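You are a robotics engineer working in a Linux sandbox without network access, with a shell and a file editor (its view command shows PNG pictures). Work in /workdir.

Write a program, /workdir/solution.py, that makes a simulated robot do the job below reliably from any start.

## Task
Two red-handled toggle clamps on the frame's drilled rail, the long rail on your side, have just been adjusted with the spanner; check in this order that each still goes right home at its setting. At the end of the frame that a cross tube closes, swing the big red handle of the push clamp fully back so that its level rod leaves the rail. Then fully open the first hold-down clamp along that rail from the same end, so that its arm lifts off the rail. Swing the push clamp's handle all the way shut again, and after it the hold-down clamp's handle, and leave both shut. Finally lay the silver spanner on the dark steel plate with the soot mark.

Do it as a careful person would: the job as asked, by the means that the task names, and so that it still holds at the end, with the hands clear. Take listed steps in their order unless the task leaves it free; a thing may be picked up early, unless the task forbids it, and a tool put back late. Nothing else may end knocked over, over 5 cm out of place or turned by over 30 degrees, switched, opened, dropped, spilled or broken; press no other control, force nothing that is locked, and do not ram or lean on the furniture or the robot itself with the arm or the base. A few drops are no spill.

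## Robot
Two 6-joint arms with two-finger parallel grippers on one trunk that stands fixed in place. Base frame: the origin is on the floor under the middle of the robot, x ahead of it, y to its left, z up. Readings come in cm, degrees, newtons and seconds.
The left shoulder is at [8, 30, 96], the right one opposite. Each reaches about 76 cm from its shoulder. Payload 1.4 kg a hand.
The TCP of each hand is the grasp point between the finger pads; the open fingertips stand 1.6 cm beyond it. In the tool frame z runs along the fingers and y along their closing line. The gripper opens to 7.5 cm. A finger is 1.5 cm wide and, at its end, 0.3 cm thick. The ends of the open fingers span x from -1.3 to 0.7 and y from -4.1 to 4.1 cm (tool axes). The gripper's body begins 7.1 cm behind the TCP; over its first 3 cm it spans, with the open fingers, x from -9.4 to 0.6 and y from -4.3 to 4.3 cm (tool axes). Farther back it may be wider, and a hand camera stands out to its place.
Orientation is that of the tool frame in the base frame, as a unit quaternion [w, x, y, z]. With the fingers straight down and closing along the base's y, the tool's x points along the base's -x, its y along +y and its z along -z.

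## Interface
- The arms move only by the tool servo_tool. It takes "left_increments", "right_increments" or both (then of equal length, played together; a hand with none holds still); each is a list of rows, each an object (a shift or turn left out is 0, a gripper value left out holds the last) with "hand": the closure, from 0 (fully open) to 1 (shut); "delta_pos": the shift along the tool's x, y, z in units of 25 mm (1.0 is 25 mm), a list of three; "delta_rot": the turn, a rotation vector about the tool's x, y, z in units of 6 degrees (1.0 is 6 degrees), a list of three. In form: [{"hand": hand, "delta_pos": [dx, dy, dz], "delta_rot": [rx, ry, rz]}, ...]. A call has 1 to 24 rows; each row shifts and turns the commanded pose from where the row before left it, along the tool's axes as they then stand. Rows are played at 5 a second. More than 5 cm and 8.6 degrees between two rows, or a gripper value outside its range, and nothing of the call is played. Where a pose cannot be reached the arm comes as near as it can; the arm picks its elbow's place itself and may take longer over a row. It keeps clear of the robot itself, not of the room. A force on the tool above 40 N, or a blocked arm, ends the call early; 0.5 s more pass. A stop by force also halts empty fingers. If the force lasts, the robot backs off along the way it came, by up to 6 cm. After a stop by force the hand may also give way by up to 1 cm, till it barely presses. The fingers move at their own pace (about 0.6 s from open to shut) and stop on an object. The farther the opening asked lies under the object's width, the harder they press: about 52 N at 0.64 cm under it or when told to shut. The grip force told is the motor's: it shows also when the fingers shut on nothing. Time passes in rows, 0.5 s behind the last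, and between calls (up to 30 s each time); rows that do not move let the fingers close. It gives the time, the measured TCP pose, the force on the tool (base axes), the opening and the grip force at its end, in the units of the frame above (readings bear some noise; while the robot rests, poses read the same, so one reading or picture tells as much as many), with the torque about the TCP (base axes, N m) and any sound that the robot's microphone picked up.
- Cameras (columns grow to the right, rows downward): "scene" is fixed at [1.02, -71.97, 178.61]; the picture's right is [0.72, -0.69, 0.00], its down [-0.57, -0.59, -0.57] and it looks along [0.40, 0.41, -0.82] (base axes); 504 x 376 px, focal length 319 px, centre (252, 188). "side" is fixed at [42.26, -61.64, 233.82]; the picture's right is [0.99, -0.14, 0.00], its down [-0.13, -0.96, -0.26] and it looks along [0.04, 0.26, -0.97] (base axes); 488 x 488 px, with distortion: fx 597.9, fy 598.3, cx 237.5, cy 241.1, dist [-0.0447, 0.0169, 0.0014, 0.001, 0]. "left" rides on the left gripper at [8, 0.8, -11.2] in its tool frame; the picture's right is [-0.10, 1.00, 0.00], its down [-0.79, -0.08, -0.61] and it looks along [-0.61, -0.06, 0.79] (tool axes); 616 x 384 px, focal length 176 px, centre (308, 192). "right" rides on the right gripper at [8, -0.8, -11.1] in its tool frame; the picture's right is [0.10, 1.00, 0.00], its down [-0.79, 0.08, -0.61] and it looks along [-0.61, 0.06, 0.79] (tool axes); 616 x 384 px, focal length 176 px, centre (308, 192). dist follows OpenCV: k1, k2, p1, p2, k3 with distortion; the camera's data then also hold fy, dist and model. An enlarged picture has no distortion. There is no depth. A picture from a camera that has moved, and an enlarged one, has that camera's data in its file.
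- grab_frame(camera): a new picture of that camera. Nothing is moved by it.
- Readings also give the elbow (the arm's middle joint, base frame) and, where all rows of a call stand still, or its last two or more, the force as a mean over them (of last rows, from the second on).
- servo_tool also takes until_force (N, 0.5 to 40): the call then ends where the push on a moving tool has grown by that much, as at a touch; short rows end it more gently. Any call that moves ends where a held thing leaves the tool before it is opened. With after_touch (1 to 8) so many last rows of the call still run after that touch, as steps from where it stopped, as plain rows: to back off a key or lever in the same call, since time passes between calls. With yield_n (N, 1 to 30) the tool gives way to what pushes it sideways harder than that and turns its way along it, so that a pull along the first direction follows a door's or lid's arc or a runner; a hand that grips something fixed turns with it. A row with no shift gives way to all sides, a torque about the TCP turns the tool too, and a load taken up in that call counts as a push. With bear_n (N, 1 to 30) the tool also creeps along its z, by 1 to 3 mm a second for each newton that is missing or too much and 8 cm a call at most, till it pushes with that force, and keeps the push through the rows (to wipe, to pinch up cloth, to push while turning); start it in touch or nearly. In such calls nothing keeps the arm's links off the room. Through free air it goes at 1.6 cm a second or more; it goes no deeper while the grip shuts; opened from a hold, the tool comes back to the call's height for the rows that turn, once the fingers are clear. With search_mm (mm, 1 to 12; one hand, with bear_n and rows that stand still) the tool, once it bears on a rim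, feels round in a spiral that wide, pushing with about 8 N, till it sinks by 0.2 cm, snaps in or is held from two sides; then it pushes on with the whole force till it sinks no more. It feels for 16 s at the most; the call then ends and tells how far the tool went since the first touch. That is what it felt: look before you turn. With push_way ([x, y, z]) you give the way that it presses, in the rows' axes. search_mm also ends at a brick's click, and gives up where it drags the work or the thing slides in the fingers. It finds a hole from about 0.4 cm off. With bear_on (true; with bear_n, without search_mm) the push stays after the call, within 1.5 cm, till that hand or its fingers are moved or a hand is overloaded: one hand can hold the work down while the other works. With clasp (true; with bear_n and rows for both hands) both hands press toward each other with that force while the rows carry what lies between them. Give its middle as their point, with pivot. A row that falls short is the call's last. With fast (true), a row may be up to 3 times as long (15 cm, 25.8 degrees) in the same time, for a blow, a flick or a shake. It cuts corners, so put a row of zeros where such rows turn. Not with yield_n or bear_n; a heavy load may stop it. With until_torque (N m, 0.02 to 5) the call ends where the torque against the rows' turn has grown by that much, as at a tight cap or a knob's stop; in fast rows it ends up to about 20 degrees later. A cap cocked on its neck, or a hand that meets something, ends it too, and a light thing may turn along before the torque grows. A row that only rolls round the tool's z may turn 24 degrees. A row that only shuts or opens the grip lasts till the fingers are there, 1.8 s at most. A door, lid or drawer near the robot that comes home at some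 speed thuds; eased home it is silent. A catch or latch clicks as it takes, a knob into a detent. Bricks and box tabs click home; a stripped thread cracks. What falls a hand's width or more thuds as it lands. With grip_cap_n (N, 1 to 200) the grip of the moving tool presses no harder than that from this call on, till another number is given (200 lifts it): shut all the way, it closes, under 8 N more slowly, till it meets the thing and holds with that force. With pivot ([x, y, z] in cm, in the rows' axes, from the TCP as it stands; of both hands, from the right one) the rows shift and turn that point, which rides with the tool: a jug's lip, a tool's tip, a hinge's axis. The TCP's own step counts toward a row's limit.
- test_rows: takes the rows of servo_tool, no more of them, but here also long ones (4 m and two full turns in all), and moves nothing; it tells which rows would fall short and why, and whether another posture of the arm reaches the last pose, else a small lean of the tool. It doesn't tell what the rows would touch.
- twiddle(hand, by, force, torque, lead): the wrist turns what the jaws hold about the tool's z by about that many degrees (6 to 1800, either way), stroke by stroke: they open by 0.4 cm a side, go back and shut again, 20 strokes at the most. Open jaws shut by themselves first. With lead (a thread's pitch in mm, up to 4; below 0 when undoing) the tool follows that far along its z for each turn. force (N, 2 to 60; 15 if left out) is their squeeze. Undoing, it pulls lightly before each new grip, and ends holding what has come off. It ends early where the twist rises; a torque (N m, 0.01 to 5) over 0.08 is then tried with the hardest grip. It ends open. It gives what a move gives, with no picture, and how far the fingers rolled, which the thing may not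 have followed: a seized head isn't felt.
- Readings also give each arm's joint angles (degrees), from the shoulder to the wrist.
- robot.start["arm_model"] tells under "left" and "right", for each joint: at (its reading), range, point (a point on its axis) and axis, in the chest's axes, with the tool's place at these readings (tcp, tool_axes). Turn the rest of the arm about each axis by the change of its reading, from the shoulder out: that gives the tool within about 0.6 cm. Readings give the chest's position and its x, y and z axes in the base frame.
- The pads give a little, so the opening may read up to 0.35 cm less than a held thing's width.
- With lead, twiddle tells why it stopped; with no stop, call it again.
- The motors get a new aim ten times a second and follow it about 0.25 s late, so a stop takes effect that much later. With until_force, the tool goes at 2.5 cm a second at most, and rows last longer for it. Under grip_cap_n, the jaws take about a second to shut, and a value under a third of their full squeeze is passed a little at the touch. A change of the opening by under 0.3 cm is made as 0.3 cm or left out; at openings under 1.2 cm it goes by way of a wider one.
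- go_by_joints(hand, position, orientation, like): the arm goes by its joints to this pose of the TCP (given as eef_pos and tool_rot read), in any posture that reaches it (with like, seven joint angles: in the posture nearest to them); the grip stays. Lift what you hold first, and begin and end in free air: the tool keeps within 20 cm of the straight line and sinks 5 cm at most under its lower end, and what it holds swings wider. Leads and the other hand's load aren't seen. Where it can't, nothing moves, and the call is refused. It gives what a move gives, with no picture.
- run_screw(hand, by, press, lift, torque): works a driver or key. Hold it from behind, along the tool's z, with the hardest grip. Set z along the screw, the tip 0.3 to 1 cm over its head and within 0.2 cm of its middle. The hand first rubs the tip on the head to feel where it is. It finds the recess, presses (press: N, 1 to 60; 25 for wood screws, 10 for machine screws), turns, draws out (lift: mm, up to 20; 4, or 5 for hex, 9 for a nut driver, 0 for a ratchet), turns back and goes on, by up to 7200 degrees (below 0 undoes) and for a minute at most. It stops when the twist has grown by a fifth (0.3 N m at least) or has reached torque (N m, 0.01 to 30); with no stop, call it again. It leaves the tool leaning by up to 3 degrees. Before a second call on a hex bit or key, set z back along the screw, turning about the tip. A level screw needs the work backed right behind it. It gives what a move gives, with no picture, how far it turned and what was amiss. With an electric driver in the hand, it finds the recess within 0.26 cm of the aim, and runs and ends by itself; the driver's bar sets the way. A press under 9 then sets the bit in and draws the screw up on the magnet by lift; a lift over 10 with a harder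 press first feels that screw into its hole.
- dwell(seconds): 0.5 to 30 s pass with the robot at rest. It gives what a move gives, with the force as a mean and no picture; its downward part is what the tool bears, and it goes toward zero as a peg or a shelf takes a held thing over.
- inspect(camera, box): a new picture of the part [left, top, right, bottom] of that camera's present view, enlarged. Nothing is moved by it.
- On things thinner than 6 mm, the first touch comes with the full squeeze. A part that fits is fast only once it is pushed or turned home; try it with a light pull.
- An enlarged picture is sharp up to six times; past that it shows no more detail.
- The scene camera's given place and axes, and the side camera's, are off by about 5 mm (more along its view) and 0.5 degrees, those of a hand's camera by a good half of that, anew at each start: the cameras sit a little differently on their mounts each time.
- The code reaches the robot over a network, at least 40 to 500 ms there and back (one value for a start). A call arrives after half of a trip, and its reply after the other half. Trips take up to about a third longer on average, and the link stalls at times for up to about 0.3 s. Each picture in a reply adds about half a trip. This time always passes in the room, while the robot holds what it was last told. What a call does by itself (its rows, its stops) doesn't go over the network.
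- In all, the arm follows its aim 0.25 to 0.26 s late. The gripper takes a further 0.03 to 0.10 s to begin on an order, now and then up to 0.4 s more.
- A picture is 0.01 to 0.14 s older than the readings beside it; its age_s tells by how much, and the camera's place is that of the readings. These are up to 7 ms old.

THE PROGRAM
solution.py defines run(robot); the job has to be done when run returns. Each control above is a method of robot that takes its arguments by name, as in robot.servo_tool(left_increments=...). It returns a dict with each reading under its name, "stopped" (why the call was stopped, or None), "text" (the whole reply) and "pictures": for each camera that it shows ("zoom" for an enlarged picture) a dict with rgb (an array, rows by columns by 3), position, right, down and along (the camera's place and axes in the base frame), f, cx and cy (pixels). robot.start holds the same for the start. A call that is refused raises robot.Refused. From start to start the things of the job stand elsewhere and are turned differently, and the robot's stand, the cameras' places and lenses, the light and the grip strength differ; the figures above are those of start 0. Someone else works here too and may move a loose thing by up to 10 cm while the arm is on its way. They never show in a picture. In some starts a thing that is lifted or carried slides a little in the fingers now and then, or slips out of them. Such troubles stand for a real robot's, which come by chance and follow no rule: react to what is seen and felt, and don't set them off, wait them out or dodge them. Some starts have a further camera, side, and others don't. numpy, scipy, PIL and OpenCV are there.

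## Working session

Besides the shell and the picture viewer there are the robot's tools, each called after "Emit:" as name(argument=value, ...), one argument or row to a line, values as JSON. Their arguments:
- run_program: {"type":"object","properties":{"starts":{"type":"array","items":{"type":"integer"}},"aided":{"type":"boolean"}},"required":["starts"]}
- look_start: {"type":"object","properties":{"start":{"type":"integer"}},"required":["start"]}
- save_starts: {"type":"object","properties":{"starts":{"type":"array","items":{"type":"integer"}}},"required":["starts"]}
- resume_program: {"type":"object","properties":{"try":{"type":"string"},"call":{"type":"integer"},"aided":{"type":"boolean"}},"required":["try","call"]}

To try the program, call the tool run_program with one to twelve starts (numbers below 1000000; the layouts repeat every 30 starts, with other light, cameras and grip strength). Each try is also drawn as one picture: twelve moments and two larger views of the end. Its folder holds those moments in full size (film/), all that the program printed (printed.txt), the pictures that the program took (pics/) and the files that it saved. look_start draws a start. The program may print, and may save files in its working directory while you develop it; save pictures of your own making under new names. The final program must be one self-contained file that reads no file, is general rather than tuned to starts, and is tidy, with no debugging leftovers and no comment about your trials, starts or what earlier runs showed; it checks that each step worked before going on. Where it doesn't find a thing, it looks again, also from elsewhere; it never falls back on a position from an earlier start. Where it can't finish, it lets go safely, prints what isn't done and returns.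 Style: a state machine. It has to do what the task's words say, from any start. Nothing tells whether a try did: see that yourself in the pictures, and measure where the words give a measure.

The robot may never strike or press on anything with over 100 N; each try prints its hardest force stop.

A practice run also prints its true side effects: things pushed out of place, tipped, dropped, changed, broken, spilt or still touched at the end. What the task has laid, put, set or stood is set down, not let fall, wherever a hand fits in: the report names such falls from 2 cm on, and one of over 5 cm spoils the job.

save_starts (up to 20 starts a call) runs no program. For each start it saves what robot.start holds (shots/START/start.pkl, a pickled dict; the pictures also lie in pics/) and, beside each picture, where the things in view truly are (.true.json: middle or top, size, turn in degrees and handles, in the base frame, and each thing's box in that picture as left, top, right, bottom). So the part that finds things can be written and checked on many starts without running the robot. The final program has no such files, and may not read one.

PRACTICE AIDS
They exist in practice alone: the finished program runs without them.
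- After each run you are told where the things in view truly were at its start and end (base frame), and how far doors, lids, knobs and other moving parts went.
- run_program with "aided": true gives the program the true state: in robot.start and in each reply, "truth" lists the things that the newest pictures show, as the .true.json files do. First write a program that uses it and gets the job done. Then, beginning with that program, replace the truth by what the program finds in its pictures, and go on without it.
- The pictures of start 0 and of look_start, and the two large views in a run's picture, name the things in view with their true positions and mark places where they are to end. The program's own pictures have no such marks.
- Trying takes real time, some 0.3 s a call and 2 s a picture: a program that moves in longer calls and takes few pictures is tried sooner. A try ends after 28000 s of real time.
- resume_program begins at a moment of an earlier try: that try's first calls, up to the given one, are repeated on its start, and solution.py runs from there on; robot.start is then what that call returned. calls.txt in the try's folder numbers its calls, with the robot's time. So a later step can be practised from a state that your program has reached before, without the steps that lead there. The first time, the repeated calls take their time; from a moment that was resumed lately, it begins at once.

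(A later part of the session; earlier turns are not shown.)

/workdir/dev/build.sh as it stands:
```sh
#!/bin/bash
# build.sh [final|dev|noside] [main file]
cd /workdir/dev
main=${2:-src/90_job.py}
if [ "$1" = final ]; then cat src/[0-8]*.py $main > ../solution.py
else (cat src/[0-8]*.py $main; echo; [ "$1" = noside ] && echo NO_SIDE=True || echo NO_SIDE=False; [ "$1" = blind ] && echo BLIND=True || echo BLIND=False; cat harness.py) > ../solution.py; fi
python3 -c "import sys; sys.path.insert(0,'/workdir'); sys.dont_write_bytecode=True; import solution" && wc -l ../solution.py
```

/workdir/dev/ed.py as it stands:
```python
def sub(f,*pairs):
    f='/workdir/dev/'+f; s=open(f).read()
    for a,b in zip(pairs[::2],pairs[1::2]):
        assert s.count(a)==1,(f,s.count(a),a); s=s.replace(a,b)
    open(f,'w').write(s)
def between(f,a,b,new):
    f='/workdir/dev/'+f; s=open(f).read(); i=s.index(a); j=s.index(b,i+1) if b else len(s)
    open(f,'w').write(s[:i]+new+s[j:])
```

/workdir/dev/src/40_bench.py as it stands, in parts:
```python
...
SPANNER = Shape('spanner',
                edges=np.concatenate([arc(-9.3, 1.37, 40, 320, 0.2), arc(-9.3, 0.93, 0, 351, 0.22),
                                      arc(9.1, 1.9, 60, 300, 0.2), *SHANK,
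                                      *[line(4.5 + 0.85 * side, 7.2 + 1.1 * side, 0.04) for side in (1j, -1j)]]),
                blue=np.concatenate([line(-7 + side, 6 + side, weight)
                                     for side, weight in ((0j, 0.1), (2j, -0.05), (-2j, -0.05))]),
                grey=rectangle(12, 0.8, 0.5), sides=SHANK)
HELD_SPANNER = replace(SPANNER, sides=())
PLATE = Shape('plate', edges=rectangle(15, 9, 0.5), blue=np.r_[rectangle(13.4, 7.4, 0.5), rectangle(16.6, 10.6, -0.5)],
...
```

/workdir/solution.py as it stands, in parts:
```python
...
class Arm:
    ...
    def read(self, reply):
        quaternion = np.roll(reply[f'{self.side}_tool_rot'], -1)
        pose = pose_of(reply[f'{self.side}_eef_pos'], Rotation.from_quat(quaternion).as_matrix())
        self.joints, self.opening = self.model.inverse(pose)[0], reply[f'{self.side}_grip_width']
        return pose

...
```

Emit:
run_program(
  starts=[150000,72022,123021,132005,174012,86],
  aided=true,
)

```text
start 150000: the program ran to its end; ended at 512 s after 265 calls; force stops 0; side effects: none; picture: runs/036_start150000/film.png
truly, at the start (base frame, cm): near push clamp middle [65.7, -32.6, 95.4], turned to -0.0 degrees (shut 0.0, open 115.0); drilled rail near clamp middle [66.3, -4.6, 96.2], turned to -0.0 degrees (shut 0.0, open 62.0); spanner middle [22.7, -53.3, 76.4], turned 79.0 degrees; wide test plate middle [67.5, -46.3, 76.2], turned -32.0 degrees; far push clamp middle [65.7, 19.8, 95.4], turned to -0.0 degrees (shut 0.0, open 115.0); near push clamp plunger middle [68.4, -32.6, 91.2], slid to 0.04 (shut 0.0, open 3.0); far push clamp plunger middle [68.4, 19.8, 91.2], slid to 0.04 (shut 0.0, open 3.0); drilled rail far clamp middle [66.3, 45.6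, 96.2], turned to -0.0 degrees (shut 0.0, open 62.0); tape measure middle [13.0, -53.0, 79.3], turned 30.0 degrees; drilled steel rail middle [76.6, 40.5, 91.0], turned 0.0 degrees; drilled rail far clamp bar middle [75.4, 45.6, 96.7], turned to 0.0 degrees (shut 0.0, open 90.0); anti-spatter spray trigger middle [4.9, -53.0, 94.0], turned to -0.0 degrees (shut 0.0, open 20.0); rubber mallet middle [32.0, -71.0, 78.9], turned 0.0 degrees; degreaser spray trigger middle [13.1, -63.5, 94.0], turned to -0.0 degrees (shut 0.0, open 20.0); drilled rail near clamp bar middle [75.1, -4.6, 96.2], turned to 0.0 degrees (shut 0.0, open 90.0)
truly, at the end (base frame, cm): near push clamp middle [65.7, -32.6, 95.4], turned to -0.0 degrees (shut 0.0, open 115.0); drilled rail near clamp middle [66.3, -4.6, 96.2], turned to -0.0 degrees (shut 0.0, open 62.0); spanner middle [66.4, -47.0, 76.8], turned 147.0 degrees; wide test plate middle [67.5, -46.3, 76.2], turned -32.0 degrees; degreaser spray trigger middle [13.1, -63.5, 94.0], turned to -0.0 degrees (shut 0.0, open 20.0); anti-spatter spray trigger middle [4.9, -53.0, 94.0], turned to -0.0 degrees (shut 0.0, open 20.0); degreaser spray middle [10.0, -63.5, 87.2], turned -180.0 degrees; anti-spatter spray middle [2.0, -54.0, 87.2], turned -160.0 degrees; tape measure middle [13.0, -53.0, 79.3], turned 30.0 degrees; drilled rail far clamp middle [66.3, 45.6, 96.2], turned to -0.0 degrees (shut 0.0, open 62.0); shop rag middle [7.2, -77.7, 76.3], its own corners [[0.0, -85.7, 76.3], [14.8, -84.8, 76.3], [14.2, -70.1, 76.6], [-0.5, -70.9, 76.3]], 100% lying open
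truly, parts that move: near push clamp turns from 0 (shut) to 115 (open) degrees: -0 at the start, -0 to 115 on the way, -0 at the end; drilled rail near clamp turns from 0 (shut) to 62 (open) degrees: -0 at the start, -0 to 62 on the way, -0 at the end; far push clamp turns from 0 (shut) to 115 (open) degrees: -0 at the start, -0 to -0 on the way, -0 at the end; near push clamp plunger slides from 0 (shut) to 30 (open) mm: 0.4 at the start, 0.4 to 30 on the way, 0.4 at the end; far push clamp plunger slides from 0 (shut) to 30 (open) mm: 0.4 at the start, 0.4 to 0.4 on the way, 0.4 at the end; drilled rail far clamp turns from 0 (shut) to 62 (open) degrees: -0 at the start, -0 to -0 on the way, -0 at the end; drilled rail far clamp bar turns from 0 (shut) to 90 (open) degrees: 0 at the start, 0 to 0 on the way, 0 at the end; anti-spatter spray trigger turns from 0 (shut) to 20 (open) degrees: -0 at the start, -0 to -0 on the way, -0 at the end

start 72022: the program ran to its end; ended at 449 s after 280 calls; force stops 0; side effects: none; picture: runs/036_start72022/film.png
truly, at the start (base frame, cm): near push clamp middle [60.7, -27.6, 95.4], turned to -0.0 degrees (shut 0.0, open 115.0); drilled rail near clamp middle [61.3, 0.4, 96.2], turned to -0.0 degrees (shut 0.0, open 62.0); spanner middle [22.1, -47.8, 76.5], turned -131.0 degrees; wide test plate middle [63.1, -50.7, 76.2], turned -10.0 degrees; far push clamp middle [60.7, 24.8, 95.4], turned to -0.0 degrees (shut 0.0, open 115.0); near push clamp plunger middle [63.4, -27.6, 91.2], slid to 0.04 (shut 0.0, open 3.0); far push clamp plunger middle [63.4, 24.8, 91.2], slid to 0.04 (shut 0.0, open 3.0); drilled rail far clamp middle [61.3, 50.6, 96.2], turned to -0.0 degrees (shut 0.0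, open 62.0); drilled steel rail middle [71.6, 45.5, 91.0], turned 0.0 degrees; rubber mallet middle [27.0, -66.0, 78.9], turned 0.0 degrees; tape measure middle [8.0, -48.0, 79.3], turned 30.0 degrees; drilled rail far clamp bar middle [70.4, 50.6, 96.7], turned to 0.0 degrees (shut 0.0, open 90.0); long flat bar middle [54.0, -66.0, 76.3], turned -3.0 degrees; degreaser spray trigger middle [8.1, -58.5, 94.0], turned to -0.0 degrees (shut 0.0, open 20.0); drilled rail near clamp bar middle [70.1, 0.4, 96.2], turned to 0.0 degrees (shut 0.0, open 90.0); end tube clamp bar middle [83.0, -25.0, 96.2], turned to 0.0 degrees (shut 0.0, open 90.0)
truly, at the end (base frame, cm): near push clamp middle [60.7, -27.6, 95.4], turned to -0.0 degrees (shut 0.0, open 115.0); drilled rail near clamp middle [61.3, 0.4, 96.2], turned to -0.0 degrees (shut 0.0, open 62.0); spanner middle [62.5, -49.9, 76.7], turned -19.0 degrees; wide test plate middle [63.1, -50.7, 76.2], turned -10.0 degrees; drilled rail far clamp middle [61.3, 50.6, 96.2], turned to -0.0 degrees (shut 0.0, open 62.0); near push clamp plunger middle [63.4, -27.6, 91.2], slid to 0.04 (shut 0.0, open 3.0); degreaser spray trigger middle [8.1, -58.5, 94.0], turned to -0.0 degrees (shut 0.0, open 20.0); anti-spatter spray trigger middle [-0.1, -48.0, 94.0], turned to -0.0 degrees (shut 0.0, open 20.0); far push clamp middle [60.7, 24.8, 95.4], turned to -0.0 degrees (shut 0.0, open 115.0); tape measure middle [8.0, -48.0, 79.3], turned 30.0 degrees
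truly, parts that move: near push clamp turns from 0 (shut) to 115 (open) degrees: -0 at the start, -0 to 115 on the way, -0 at the end; drilled rail near clamp turns from 0 (shut) to 62 (open) degrees: -0 at the start, -0 to 62 on the way, -0 at the end; far push clamp turns from 0 (shut) to 115 (open) degrees: -0 at the start, -0 to -0 on the way, -0 at the end; near push clamp plunger slides from 0 (shut) to 30 (open) mm: 0.4 at the start, 0.4 to 30 on the way, 0.4 at the end; far push clamp plunger slides from 0 (shut) to 30 (open) mm: 0.4 at the start, 0.4 to 0.4 on the way, 0.4 at the end; drilled rail far clamp turns from 0 (shut) to 62 (open) degrees: -0 at the start, -0 to -0 on the way, -0 at the end; drilled rail far clamp bar turns from 0 (shut) to 90 (open) degrees: 0 at the start, 0 to 0 on the way, 0 at the end; degreaser spray trigger turns from 0 (shut) to 20 (open) degrees: -0 at the start, -0 to -0 on the way, -0 at the end

start 123021: the program ran to its end; ended at 633 s after 359 calls; force stops 1, the hardest at 40 N; side effects: none; picture: runs/036_start123021/film.png
truly, at the start (base frame, cm): near push clamp middle [69.5, 9.3, 95.4], turned to -0.0 degrees (shut 0.0, open 115.0); drilled rail near clamp middle [50.1, 29.5, 96.2], turned to -0.0 degrees (shut 0.0, open 62.0); spanner middle [53.9, -34.8, 76.3], turned -14.0 degrees; wide test plate middle [73.3, -19.9, 76.2], turned 127.0 degrees; tape measure middle [46.7, -42.4, 79.3], turned 75.0 degrees; far push clamp middle [32.4, 46.3, 95.4], turned to -0.0 degrees (shut 0.0, open 115.0); far push clamp plunger middle [34.4, 48.2, 91.2], slid to 0.04 (shut 0.0, open 3.0); anti-spatter spray trigger middle [40.9, -48.1, 94.0], turned to -0.0 degrees (shut 0.0, open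 20.0); anti-spatter spray middle [39.6, -50.9, 87.2], turned -115.0 degrees; degreaser spray trigger middle [54.1, -49.8, 94.0], turned to -0.0 degrees (shut 0.0, open 20.0); degreaser spray middle [52.0, -52.0, 87.2], turned -135.0 degrees; drilled rail near clamp bar middle [56.4, 35.7, 96.2], turned to 0.0 degrees (shut 0.0, open 90.0); plain cross tube middle [48.6, 62.5, 91.0], turned 45.0 degrees; cross tube clamp bar middle [47.2, 64.2, 96.2], turned to 0.0 degrees (shut 0.0, open 90.0); drilled steel rail middle [25.5, 68.7, 91.0], turned 45.0 degrees; drilled rail far clamp middle [14.6, 65.0, 96.2], turned to -0.0 degrees (shut 0.0, open 62.0)
truly, at the end (base frame, cm): near push clamp middle [69.5, 9.3, 95.4], turned to -0.0 degrees (shut 0.0, open 115.0); drilled rail near clamp middle [50.1, 29.5, 96.2], turned to -0.0 degrees (shut 0.0, open 62.0); spanner middle [72.8, -19.5, 76.7], turned -11.0 degrees; wide test plate middle [73.3, -20.0, 76.2], turned 127.0 degrees; far push clamp middle [32.4, 46.3, 95.4], turned to -0.0 degrees (shut 0.0, open 115.0); far push clamp plunger middle [34.4, 48.2, 91.2], slid to 0.04 (shut 0.0, open 3.0); anti-spatter spray trigger middle [40.9, -48.1, 94.0], turned to -0.0 degrees (shut 0.0, open 20.0); drilled rail far clamp middle [14.6, 65.0, 96.2], turned to -0.0 degrees (shut 0.0, open 62.0); cross tube clamp bar middle [47.2, 64.2, 96.2], turned to 0.0 degrees (shut 0.0, open 90.0); drilled rail near clamp bar middle [56.4, 35.7, 96.2], turned to 0.0 degrees (shut 0.0, open 90.0); cross tube clamp middle [41.0, 70.4, 96.2], turned to -0.0 degrees (shut 0.0, open 62.0); drilled rail far clamp bar middle [21.0, 71.4, 96.7], turned to 0.0 degrees (shut 0.0, open 90.0); drilled steel rail middle [25.5, 68.7,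 91.0], turned 45.0 degrees; plain cross tube middle [48.6, 62.5, 91.0], turned 45.0 degrees; degreaser spray trigger middle [54.1, -49.8, 94.0], turned to -0.0 degrees (shut 0.0, open 20.0); anti-spatter spray middle [39.6, -50.9, 87.2], turned -115.0 degrees
truly, parts that move: near push clamp turns from 0 (shut) to 115 (open) degrees: -0 at the start, -0 to 115 on the way, -0 at the end; drilled rail near clamp turns from 0 (shut) to 62 (open) degrees: -0 at the start, -0 to 62 on the way, -0 at the end; far push clamp turns from 0 (shut) to 115 (open) degrees: -0 at the start, -0 to -0 on the way, -0 at the end; far push clamp plunger slides from 0 (shut) to 30 (open) mm: 0.4 at the start, 0.4 to 0.4 on the way, 0.4 at the end; anti-spatter spray trigger turns from 0 (shut) to 20 (open) degrees: -0 at the start, -0 to -0 on the way, -0 at the end; degreaser spray trigger turns from 0 (shut) to 20 (open) degrees: -0 at the start, -0 to -0 on the way, -0 at the end; drilled rail near clamp bar turns from 0 (shut) to 90 (open) degrees: 0 at the start, -0.1 to 90 on the way, 0 at the end; cross tube clamp bar turns from 0 (shut) to 90 (open) degrees: 0 at the start, 0 to 0 on the way, 0 at the end

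start 132005: the program ran to its end; ended at 402 s after 267 calls; force stops 0; side effects: none; picture: runs/036_start132005/film.png
truly, at the start (base frame, cm): near push clamp middle [62.4, 9.3, 95.4], turned to -0.0 degrees (shut 0.0, open 115.0); drilled rail near clamp middle [43.0, 29.5, 96.2], turned to -0.0 degrees (shut 0.0, open 62.0); spanner middle [58.3, -22.3, 76.5], turned -119.0 degrees; wide test plate middle [75.0, -8.8, 76.2], turned 138.0 degrees; tape measure middle [39.6, -42.4, 79.3], turned 75.0 degrees; drilled rail near clamp bar middle [49.3, 35.7, 96.2], turned to 0.0 degrees (shut 0.0, open 90.0); degreaser spray trigger middle [47.1, -49.8, 94.0], turned to -0.0 degrees (shut 0.0, open 20.0); anti-spatter spray middle [32.5, -50.9, 87.2], turned -115.0 degrees; degreaser spray middle [44.9, -52.0, 87.2], turned -135.0 degrees; near push clamp plunger middle [64.3, 11.2, 91.2], slid to 0.04 (shut 0.0, open 3.0); far push clamp middle [25.4, 46.3, 95.4], turned to -0.0 degrees (shut 0.0, open 115.0); far push clamp plunger middle [27.3, 48.2, 91.2], slid to 0.04 (shut 0.0, open 3.0); end tube clamp middle [70.1, 33.1, 96.2], turned to -0.0 degrees (shut 0.0, open 62.0); rubber mallet middle [65.8, -41.7, 78.9], turned 45.0 degrees; shop rag middle [53.0, -63.9, 76.3], its own corners [[53.5, -74.7, 76.3], [63.3, -63.6, 76.3], [52.5, -53.6, 76.6], [42.7, -64.6, 76.3]], 100% lying open; end tube clamp bar middle [76.4, 26.9, 96.2], turned to 0.0 degrees (shut 0.0, open 90.0)
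truly, at the end (base frame, cm): near push clamp middle [62.4, 9.3, 95.4], turned to -0.0 degrees (shut 0.0, open 115.0); drilled rail near clamp middle [43.0, 29.5, 96.2], turned to -0.0 degrees (shut 0.0, open 62.0); spanner middle [74.1, -8.7, 76.7], turned -170.0 degrees; wide test plate middle [75.0, -8.7, 76.2], turned 138.0 degrees; far push clamp middle [25.4, 46.3, 95.4], turned to -0.0 degrees (shut 0.0, open 115.0); anti-spatter spray trigger middle [33.8, -48.1, 94.0], turned to -0.0 degrees (shut 0.0, open 20.0); far push clamp plunger middle [27.3, 48.2, 91.2], slid to 0.04 (shut 0.0, open 3.0); degreaser spray trigger middle [47.1, -49.8, 94.0], turned to -0.0 degrees (shut 0.0, open 20.0); drilled rail near clamp bar middle [49.3, 35.7, 96.2], turned to 0.0 degrees (shut 0.0, open 90.0); plain cross tube middle [41.6, 62.5, 91.0], turned 45.0 degrees; anti-spatter spray middle [32.5, -50.9, 87.2], turned -115.0 degrees; degreaser spray middle [44.9, -52.0, 87.2], turned -135.0 degrees; drilled steel rail middle [18.4, 68.7, 91.0], turned 45.0 degrees; tape measure middle [39.6, -42.4, 79.3], turned 75.0 degrees; part-welded steel frame middle [28.0, 78.2, 91.0], turned 45.0 degrees; plain rail near clamp bar middle [68.7, 55.0, 96.2], turned to 0.0 degrees (shut 0.0, open 90.0)
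truly, parts that move: near push clamp turns from 0 (shut) to 115 (open) degrees: -0 at the start, -0 to 115 on the way, -0 at the end; drilled rail near clamp turns from 0 (shut) to 62 (open) degrees: -0 at the start, -0 to 62 on the way, -0 at the end; drilled rail near clamp bar turns from 0 (shut) to 90 (open) degrees: 0 at the start, 0 to 90 on the way, 0 at the end; degreaser spray trigger turns from 0 (shut) to 20 (open) degrees: -0 at the start, -0 to -0 on the way, -0 at the end; near push clamp plunger slides from 0 (shut) to 30 (open) mm: 0.4 at the start, 0.4 to 30 on the way, 0.4 at the end; far push clamp turns from 0 (shut) to 115 (open) degrees: -0 at the start, -0 to -0 on the way, -0 at the end; far push clamp plunger slides from 0 (shut) to 30 (open) mm: 0.4 at the start, 0.4 to 0.4 on the way, 0.4 at the end; end tube clamp turns from 0 (shut) to 62 (open) degrees: -0 at the start, -0 to -0 on the way, -0 at the end

start 174012: the program ran to its end; ended at 392 s after 248 calls; force stops 0; side effects: none; picture: runs/036_start174012/film.png
truly, at the start (base frame, cm): near push clamp middle [60.7, -27.6, 95.4], turned to -0.0 degrees (shut 0.0, open 115.0); drilled rail near clamp middle [61.3, 0.4, 96.2], turned to -0.0 degrees (shut 0.0, open 62.0); spanner middle [30.8, -54.4, 76.5], turned -166.0 degrees; wide test plate middle [61.0, -41.4, 76.2], turned -111.0 degrees; far push clamp middle [60.7, 24.8, 95.4], turned to -0.0 degrees (shut 0.0, open 115.0); near push clamp plunger middle [63.4, -27.6, 91.2], slid to 0.04 (shut 0.0, open 3.0); far push clamp plunger middle [63.4, 24.8, 91.2], slid to 0.04 (shut 0.0, open 3.0); drilled rail far clamp middle [61.3, 50.6, 96.2], turned to -0.0 degrees (shut 0.0, open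 62.0); drilled steel rail middle [71.6, 45.5, 91.0], turned 0.0 degrees; tape measure middle [8.0, -48.0, 79.3], turned 30.0 degrees; rubber mallet middle [27.0, -66.0, 78.9], turned 0.0 degrees; drilled rail far clamp bar middle [70.4, 50.6, 96.7], turned to 0.0 degrees (shut 0.0, open 90.0); long flat bar middle [54.0, -66.0, 76.3], turned -3.0 degrees; degreaser spray trigger middle [8.1, -58.5, 94.0], turned to -0.0 degrees (shut 0.0, open 20.0); drilled rail near clamp bar middle [70.1, 0.4, 96.2], turned to 0.0 degrees (shut 0.0, open 90.0); anti-spatter spray trigger middle [-0.1, -48.0, 94.0], turned to -0.0 degrees (shut 0.0, open 20.0)
truly, at the end (base frame, cm): near push clamp middle [60.7, -27.6, 95.4], turned to -0.0 degrees (shut 0.0, open 115.0); drilled rail near clamp middle [61.3, 0.4, 96.2], turned to -0.0 degrees (shut 0.0, open 62.0); spanner middle [60.9, -41.8, 76.7], turned 170.0 degrees; wide test plate middle [61.0, -41.4, 76.2], turned -111.0 degrees; degreaser spray trigger middle [8.1, -58.5, 94.0], turned to -0.0 degrees (shut 0.0, open 20.0); anti-spatter spray trigger middle [-0.1, -48.0, 94.0], turned to -0.0 degrees (shut 0.0, open 20.0); degreaser spray middle [5.0, -58.5, 87.2], turned -180.0 degrees; drilled rail far clamp middle [61.3, 50.6, 96.2], turned to -0.0 degrees (shut 0.0, open 62.0); tape measure middle [8.0, -48.0, 79.3], turned 30.0 degrees; anti-spatter spray middle [-3.0, -49.0, 87.2], turned -160.0 degrees; far push clamp middle [60.7, 24.8, 95.4], turned to -0.0 degrees (shut 0.0, open 115.0); rubber mallet middle [27.0, -66.0, 78.9], turned 0.0 degrees
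truly, parts that move: near push clamp turns from 0 (shut) to 115 (open) degrees: -0 at the start, -0 to 115 on the way, -0 at the end; drilled rail near clamp turns from 0 (shut) to 62 (open) degrees: -0 at the start, -0 to 62 on the way, -0 at the end; far push clamp turns from 0 (shut) to 115 (open) degrees: -0 at the start, -0 to -0 on the way, -0 at the end; near push clamp plunger slides from 0 (shut) to 30 (open) mm: 0.4 at the start, 0.4 to 30 on the way, 0.4 at the end; far push clamp plunger slides from 0 (shut) to 30 (open) mm: 0.4 at the start, 0.4 to 0.4 on the way, 0.4 at the end; drilled rail far clamp turns from 0 (shut) to 62 (open) degrees: -0 at the start, -0 to -0 on the way, -0 at the end; drilled rail far clamp bar turns from 0 (shut) to 90 (open) degrees: 0 at the start, 0 to 0 on the way, 0 at the end; degreaser spray trigger turns from 0 (shut) to 20 (open) degrees: -0 at the start, -0 to -0 on the way, -0 at the end

start 86: the program ran to its end; ended at 414 s after 249 calls; force stops 0; side effects: none; picture: runs/036_start86/film.png
truly, at the start (base frame, cm): near push clamp middle [69.5, 9.3, 95.4], turned to -0.0 degrees (shut 0.0, open 115.0); drilled rail near clamp middle [50.1, 29.5, 96.2], turned to -0.0 degrees (shut 0.0, open 62.0); spanner middle [53.7, -35.7, 76.4], turned 127.0 degrees; wide test plate middle [75.0, -13.3, 76.2], turned -135.0 degrees; tape measure middle [46.7, -42.4, 79.3], turned 75.0 degrees; far push clamp middle [32.4, 46.3, 95.4], turned to -0.0 degrees (shut 0.0, open 115.0); far push clamp plunger middle [34.4, 48.2, 91.2], slid to 0.04 (shut 0.0, open 3.0); anti-spatter spray trigger middle [40.9, -48.1, 94.0], turned to -0.0 degrees (shut 0.0, open 20.0); anti-spatter spray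 middle [39.6, -50.9, 87.2], turned -115.0 degrees; degreaser spray trigger middle [54.1, -49.8, 94.0], turned to -0.0 degrees (shut 0.0, open 20.0); degreaser spray middle [52.0, -52.0, 87.2], turned -135.0 degrees; drilled rail near clamp bar middle [56.4, 35.7, 96.2], turned to 0.0 degrees (shut 0.0, open 90.0); plain cross tube middle [48.6, 62.5, 91.0], turned 45.0 degrees; cross tube clamp bar middle [47.2, 64.2, 96.2], turned to 0.0 degrees (shut 0.0, open 90.0); drilled steel rail middle [25.5, 68.7, 91.0], turned 45.0 degrees; drilled rail far clamp middle [14.6, 65.0, 96.2], turned to -0.0 degrees (shut 0.0, open 62.0)
truly, at the end (base frame, cm): near push clamp middle [69.5, 9.3, 95.4], turned to -0.0 degrees (shut 0.0, open 115.0); drilled rail near clamp middle [50.1, 29.5, 96.2], turned to -0.0 degrees (shut 0.0, open 62.0); spanner middle [74.7, -13.9, 76.8], turned -155.0 degrees; wide test plate middle [75.0, -13.3, 76.2], turned -135.0 degrees; far push clamp middle [32.4, 46.3, 95.4], turned to -0.0 degrees (shut 0.0, open 115.0); far push clamp plunger middle [34.4, 48.2, 91.2], slid to 0.04 (shut 0.0, open 3.0); anti-spatter spray trigger middle [40.9, -48.1, 94.0], turned to -0.0 degrees (shut 0.0, open 20.0); drilled rail far clamp middle [14.6, 65.0, 96.2], turned to -0.0 degrees (shut 0.0, open 62.0); cross tube clamp bar middle [47.2, 64.2, 96.2], turned to 0.0 degrees (shut 0.0, open 90.0); drilled rail near clamp bar middle [56.4, 35.7, 96.2], turned to 0.0 degrees (shut 0.0, open 90.0); cross tube clamp middle [41.0, 70.4, 96.2], turned to -0.0 degrees (shut 0.0, open 62.0); drilled rail far clamp bar middle [21.0, 71.4, 96.7], turned to 0.0 degrees (shut 0.0, open 90.0); drilled steel rail middle [25.5, 68.7, 91.0], turned 45.0 degrees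; plain cross tube middle [48.6, 62.5, 91.0], turned 45.0 degrees; degreaser spray trigger middle [54.1, -49.8, 94.0], turned to -0.0 degrees (shut 0.0, open 20.0); anti-spatter spray middle [39.6, -50.9, 87.2], turned -115.0 degrees
truly, parts that move: near push clamp turns from 0 (shut) to 115 (open) degrees: -0 at the start, -0 to 115 on the way, -0 at the end; drilled rail near clamp turns from 0 (shut) to 62 (open) degrees: -0 at the start, -0 to 62 on the way, -0 at the end; far push clamp turns from 0 (shut) to 115 (open) degrees: -0 at the start, -0 to -0 on the way, -0 at the end; far push clamp plunger slides from 0 (shut) to 30 (open) mm: 0.4 at the start, 0.4 to 0.4 on the way, 0.4 at the end; anti-spatter spray trigger turns from 0 (shut) to 20 (open) degrees: -0 at the start, -0 to -0 on the way, -0 at the end; degreaser spray trigger turns from 0 (shut) to 20 (open) degrees: -0 at the start, -0 to -0 on the way, -0 at the end; drilled rail near clamp bar turns from 0 (shut) to 90 (open) degrees: 0 at the start, 0 to 90 on the way, 0 at the end; cross tube clamp bar turns from 0 (shut) to 90 (open) degrees: 0 at the start, 0 to 0 on the way, 0 at the end
```

```bash
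cd /workdir/dev; python3 sm.py 036; grep -h " cal " ../runs/036*/printed.txt | cut -c1-130; grep -B4 -A3 -E "40 N|force" ../runs/036_start123021/printed.txt | cut -c1-330; cat src/60_strokes.py
```

```text
86: rPbbbb>115 rHb>11 rH>62 rPbbbb>-0 rHb>7 rH>-0 p.89 p.70 P.79 s.63 s.87 S.84 T[c1.36 l42 o5.5 s0] S.47 S.46 hove>P4.49 z-0. S.48 S.48 pick>C1.94 carr>S1.94 z0.2 set_>L P.74 S.74 calls 249 time 414.3 cpu 35
72022: rP>115 rH>16 rH>62>(scene 64±1.2 m0.82) rP>-0 rH>6 rH>-0 p.73 p.78 P.85 s.48 s.46*19 S.57 S.57 S.66 T[c0.90 l30 o0.0 s0] S.36 S.36 hove>P4.54 z0.2 S.57*3 S.57*3 pick>C1.68
     [233] stopped in row 20 (right hand): the held thing left the tool; the commanded pose is now the measured one []
 carr>L0.0 P.80 S.85 T[c0.34 l22 o-2.0 s0] S.61 S.60 hove>P4.54 z-0.1 S.48 S.48 pick>C1.66 carr>S1.66 z-0.1 set_>L P.65 S.62 calls 280 time 448.7 cpu 42
123021: rPbbbb>96 rPbb>115 rHb>8 rH
     [141] stopped in row 2 (right hand): the force on the tool passed its limit at 40 N (the readings are from after the stop); the 
>62 rPbbb>-0 rHb>7 rH>-0 p.83 p.76 P.85 s.65 s.44*16 S.80 T[c0.28 l12 o3.0 s0] S.46 S.45 hove>P4.48 z-0.5 S.41 S.41 pick>C1.81
     [258] stopped in row 7 (right hand): the held thing left the tool; the commanded pose is now the measured one []
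 carr>L0.0 P.73 S.89 T[c0.32 l12 o3.0 s0] S.44 S.44 hove>P4.46 z-0.6 S.40*3 S.40*3 pick>C1.86
     [289] stopped in row 9 (right hand): the held thing left the tool; the commanded pose is now the measured one []
 carr>L0.0 P.77 S.90 T[c0.41 l12 o3.0 s0] S.43 S.42 hove>P4.53 z-0.6
   While picking up the spanner: the fingers missed the spanner's shank
 P.84 s.79 s.44*15 S.87 T[c0.65 l42 o-2.0 s0] S.49 S.48 hove>P4.46 z-0.4 S.66 S.65 pick>C1.64 carr>S1.64 z-0.3 set_>L P.70 S.74 calls 359 time 632.8 cpu 56
132005: rPbb>115 rHb>10 rHbbb>13 rHbb>62 rP>-0 rH>7 rH>-0 p.88 p.78 P.86*3 s.50 s.51 S.83 T[c0.91 l42 o4.0 s0] S.67 S.64 hove>P4.54 z-0.2 S.49 S.48 pick>C1.89 carr>S1.89 z-0.2 set_>L P.74 S.59 calls 267 time 402.2 cpu 34
150000: rP>115 rH>16 rH>62 rP>-0 rHbb>8 rH>-0 p.80 p.73 P.80 s.65 s.64 S.79 T[c1.06 l36 o2.0 s0] S.58 S.58 hove>P4.5 z0.1 S.54 S.53 pick>C1.76 carr>S1.76 z-0.1 set_>L P.69 S.67 calls 265 time 511.8 cpu 38
174012: rP>115 rH>17 rH>62 rP>-0 rHbb>7 rH>-0 p.31*4 p.71 P.80 s.56 s.68 S.75 T[c0.49 l22 o2.0 s0] S.81*3 S.81*3 hove>P4.54 z-0.1 S.80*3 S.78*3 pick>C1.75 carr>S1.75 z-0.1 set_>L P.69 S.82 calls 248 time 391.8 cpu 35
[30] t74 cal right [63.52  4.43 44.91] [ 0.3 -0.1 -0.1  0.  -0.1 -0.2 -0.1  0.5  0.7  1.6 -1.2 -2.1]
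[29] t69 cal right [56.14  3.88 44.86] [-0.2  0.3 -0.6 -0.2 -0.2 -0.1  0.3  0.5  0.7  2.6  0.7 -1.5]
[37] t111 cal right [ 59.12 -32.44   0.02] [-0.2 -0.1  0.5 -0.1  0.1  0.1 -0.7  0.7 -0.6 -1.6 -2.3 -2.2]
[32] t81 cal right [ 55.05 -27.61   0.3 ] [ 0.1  0.2  0.2  0.1 -0.  -0.1  0.   0.   0.1 -3.9 -0.8 -3.3]
[32] t81 cal right [ 52.08 -27.97  -0.29] [ 0.   0.  -0.  -0.2  0.1  0.1 -0.4  0.5  0.7  3.1  0.5  2. ]
[30] t72 cal right [64.24  3.48 44.78] [-0.1 -0.2 -0.1 -0.1 -0.2 -0.2  0.1  0.2 -0.   0.8  1.  -0.5]
  [121] angle side 8.4+-1.0 m 0.99 true 8.4
[121] t221 right hold-down clamp 8.3 62 h 0 roll 0 (0, 0)
  [126] obs right .0 1.0 .7 .0 .4 .2 .0 [63.49  4.18 44.9 ]
  [130] hold True 1.75 29.8 true 8.4
  [141] stopped in row 2 (right hand): the force on the tool passed its limit at 40 N (the readings are from after the stop); the commanded pose is now the measured one []
  swing 9/1.8 9/1.8 16/1.8 20/1.8 30/1.8 41/1.8 48/1.8 58/1.8 62/1.8 62/1.8 62/1.8 62/1.8 62/1.8 62/1.8
  [148] angle scene 61.7+-0.4 m 0.98 true 62.0
  [149] angle side 61.9+-0.4 m 0.95 true 62.0
# ---------------------------------------------------------------------------------------------
# Working a clamp
# ---------------------------------------------------------------------------------------------

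STAND_OFF = 6.0
FINGER_PLAY = 2.6
OVERRUN = 0.75  # how far the hand aims beyond a handle's open stop


@dataclass
class Stroke:
    """One way to hold a clamp's grip while it goes from start to end.

    With roll 0 the fingers pinch the grip's sides and may pivot on them, from the first pitch to the last.
    With roll 90 they clasp its top and underside and turn with it.
    """
    clamp: Clamp
    start: float
    end: float
    at: float
    heading: float
    roll: float
    pitches: tuple = None

    def tool(self, angle):
        """The tool's pose in the jig's frame."""
        grip = self.clamp.grip(angle) @ shift(self.at)
        if self.roll:
            return grip @ turn(Z, self.heading) @ turn(Y, -90) @ turn(Z, self.roll)
        first, last = self.pitches
        pitch = first + (last - first) * np.clip((angle - self.start) / (self.end - self.start), 0, 1)
        return pose_of(origin(grip), about(Z, self.heading) @ about(Y, 90 + pitch))

    def kind(self):
        return self.clamp, self.end > self.start, self.heading, self.roll

    def angle_at(self, place):
        """The handle's angle that goes with a place of the TCP."""
        angles = np.arange(self.clamp.travel + 1.0)
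        return angles[norm(origin(self.tool(angles)) - place).argmin()]

    def width(self):
        """The fingers' opening on the grip; it is wider where they pinch it askew."""
        _, width, height = np.max(self.clamp.sections, 0)
        return height if self.roll else width + 3.3 * np.tan(np.radians(abs(self.heading)))


def possible_strokes(clamp, start, end, stiff):
    """Strokes with how awkward each is. Only a deep, straight clasp gets a handle over its dead centre."""
    if stiff:
        return [(Stroke(clamp, start, end, 1.4, heading, roll), abs(heading) / 60)
                for heading, roll in product((-20, -10, 0, 10, 20), (-90, 90))]
    pitches = range(0, 61, 10)
    return [(Stroke(clamp, start, end, clamp.pinch_at * lever, heading, 0, (first, last)),
             1 - lever + abs(heading) / 12 + (abs(first - 35) + abs(last - 35) + abs(first - last)) / 300)
            for lever, heading, first, last in product((1, 0.75, 0.55), (-20, -10, 0, 10, 20), pitches, pitches)
            if abs(first - last) <= abs(end - start) / 2]


def lever_over(arm, stroke, jig, force):
    """Turns the clasped grip through the clamp's stiff part while the hand pushes the same way."""
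    sense = np.sign(stroke.end - stroke.start)
    offset = gap(arm.pose, jig @ stroke.tool(stroke.start))
    for share in (0.25, 0.5, 0.75, 1):
        angle = stroke.start + share * (stroke.end - stroke.start)
        pose = nudged(jig @ stroke.tool(angle), offset)
        way = origin(jig @ stroke.tool(angle + sense)) - origin(jig @ stroke.tool(angle))
        aim = arm.model.pushing(pose, min(1.5 * share, 1) * force * way / norm(way))
        if not arm.play([aim] * 3, pace=2) or arm.opening < stroke.width() / 2:
            return


def swing(arm, stroke, jig, most):
    """Leads the held grip along its arc, pushing harder where it lags; tells whether it came to a stand."""
    sense = np.sign(stroke.end - stroke.start)
    offset = gap(arm.pose, jig @ stroke.tool(stroke.start))
    hinge = origin(jig @ pose_of(stroke.clamp.hinge)) + offset[:3]
    axis = jig[:3, Y] * stroke.clamp.sense * sense
    angle, force, step, stalls = stroke.start, 1.0, 8, 0
    for _ in range(45):
        spoke = np.cross(axis, np.cross(origin(arm.pose) - hinge, axis))
        way = np.cross(axis, spoke) / norm(spoke)
        lead = np.clip(angle + sense * step, -step, stroke.clamp.travel + np.degrees(OVERRUN / norm(spoke)))
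        pose = nudged(jig @ stroke.tool(lead), offset)
        if not arm.play([arm.model.pushing(pose, force * way)] * 2, pace=2):
            most -= 1
        now = origin(arm.pose) - hinge
        gain = np.degrees(np.arctan2(now @ way, now @ spoke / norm(spoke)))
        angle += sense * gain
        stalls = stalls + 1 if force >= most and gain < 1.5 else 0
        if stalls == 2 or sense * (angle - stroke.end) > 20 or arm.opening < stroke.width() / 2:
            break
        force = np.clip(force + 2 * (1 - gain / step), 0, most)
    return stalls == 2
```

```bash
cd /workdir/dev; python3 - <<'E'
from ed import *
sub('src/40_bench.py',"HELD_SPANNER = replace(SPANNER, sides=())","HELD_SPANNER = replace(SPANNER, sides=())  # the fingers hide its shank")
E
./build.sh final; cp ../solution.py final_037.py; awk 'length>120{print FILENAME": "FNR}' ../solution.py; grep -nE "truth|pickle|open\(|SPY|TODO|debug|start [0-9]|trial|imwrite" ../solution.py; python3 -m pyflakes ../solution.py 2>&1 | head; python3 - <<'E'
import ast,re,collections
s=open('/workdir/solution.py').read(); t=ast.parse(s); c=collections.Counter(re.findall(r'\w+',s))
names={n.name for n in ast.walk(t) if isinstance(n,(ast.FunctionDef,ast.ClassDef))}|{n.id for n in ast.walk(t) if isinstance(n,ast.Name) and isinstance(n.ctx,ast.Store)}|{a.name for n in ast.walk(t) if isinstance(n,ast.ImportFrom) for a in n.names}
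print('used once:',sorted(n for n in names if c[n]==1))
E
grep -n "print(" ../solution.py
```

```text
1494 ../solution.py
python3.13: No module named pyflakes
used once: ['check_handle', 'give_up', 'hover', 'let_go', 'pick_up', 'raise_arms', 'retire', 'set_down', 'survey_bench']
1362:                print(f'While {self.state.value}: {trouble}')
1481:        print('Both clamps were opened fully and are shut again; the spanner lies on the plate.')
1489:        print('Not done:', '; '.join(step.value for step in STEPS if step not in self.finished))
```

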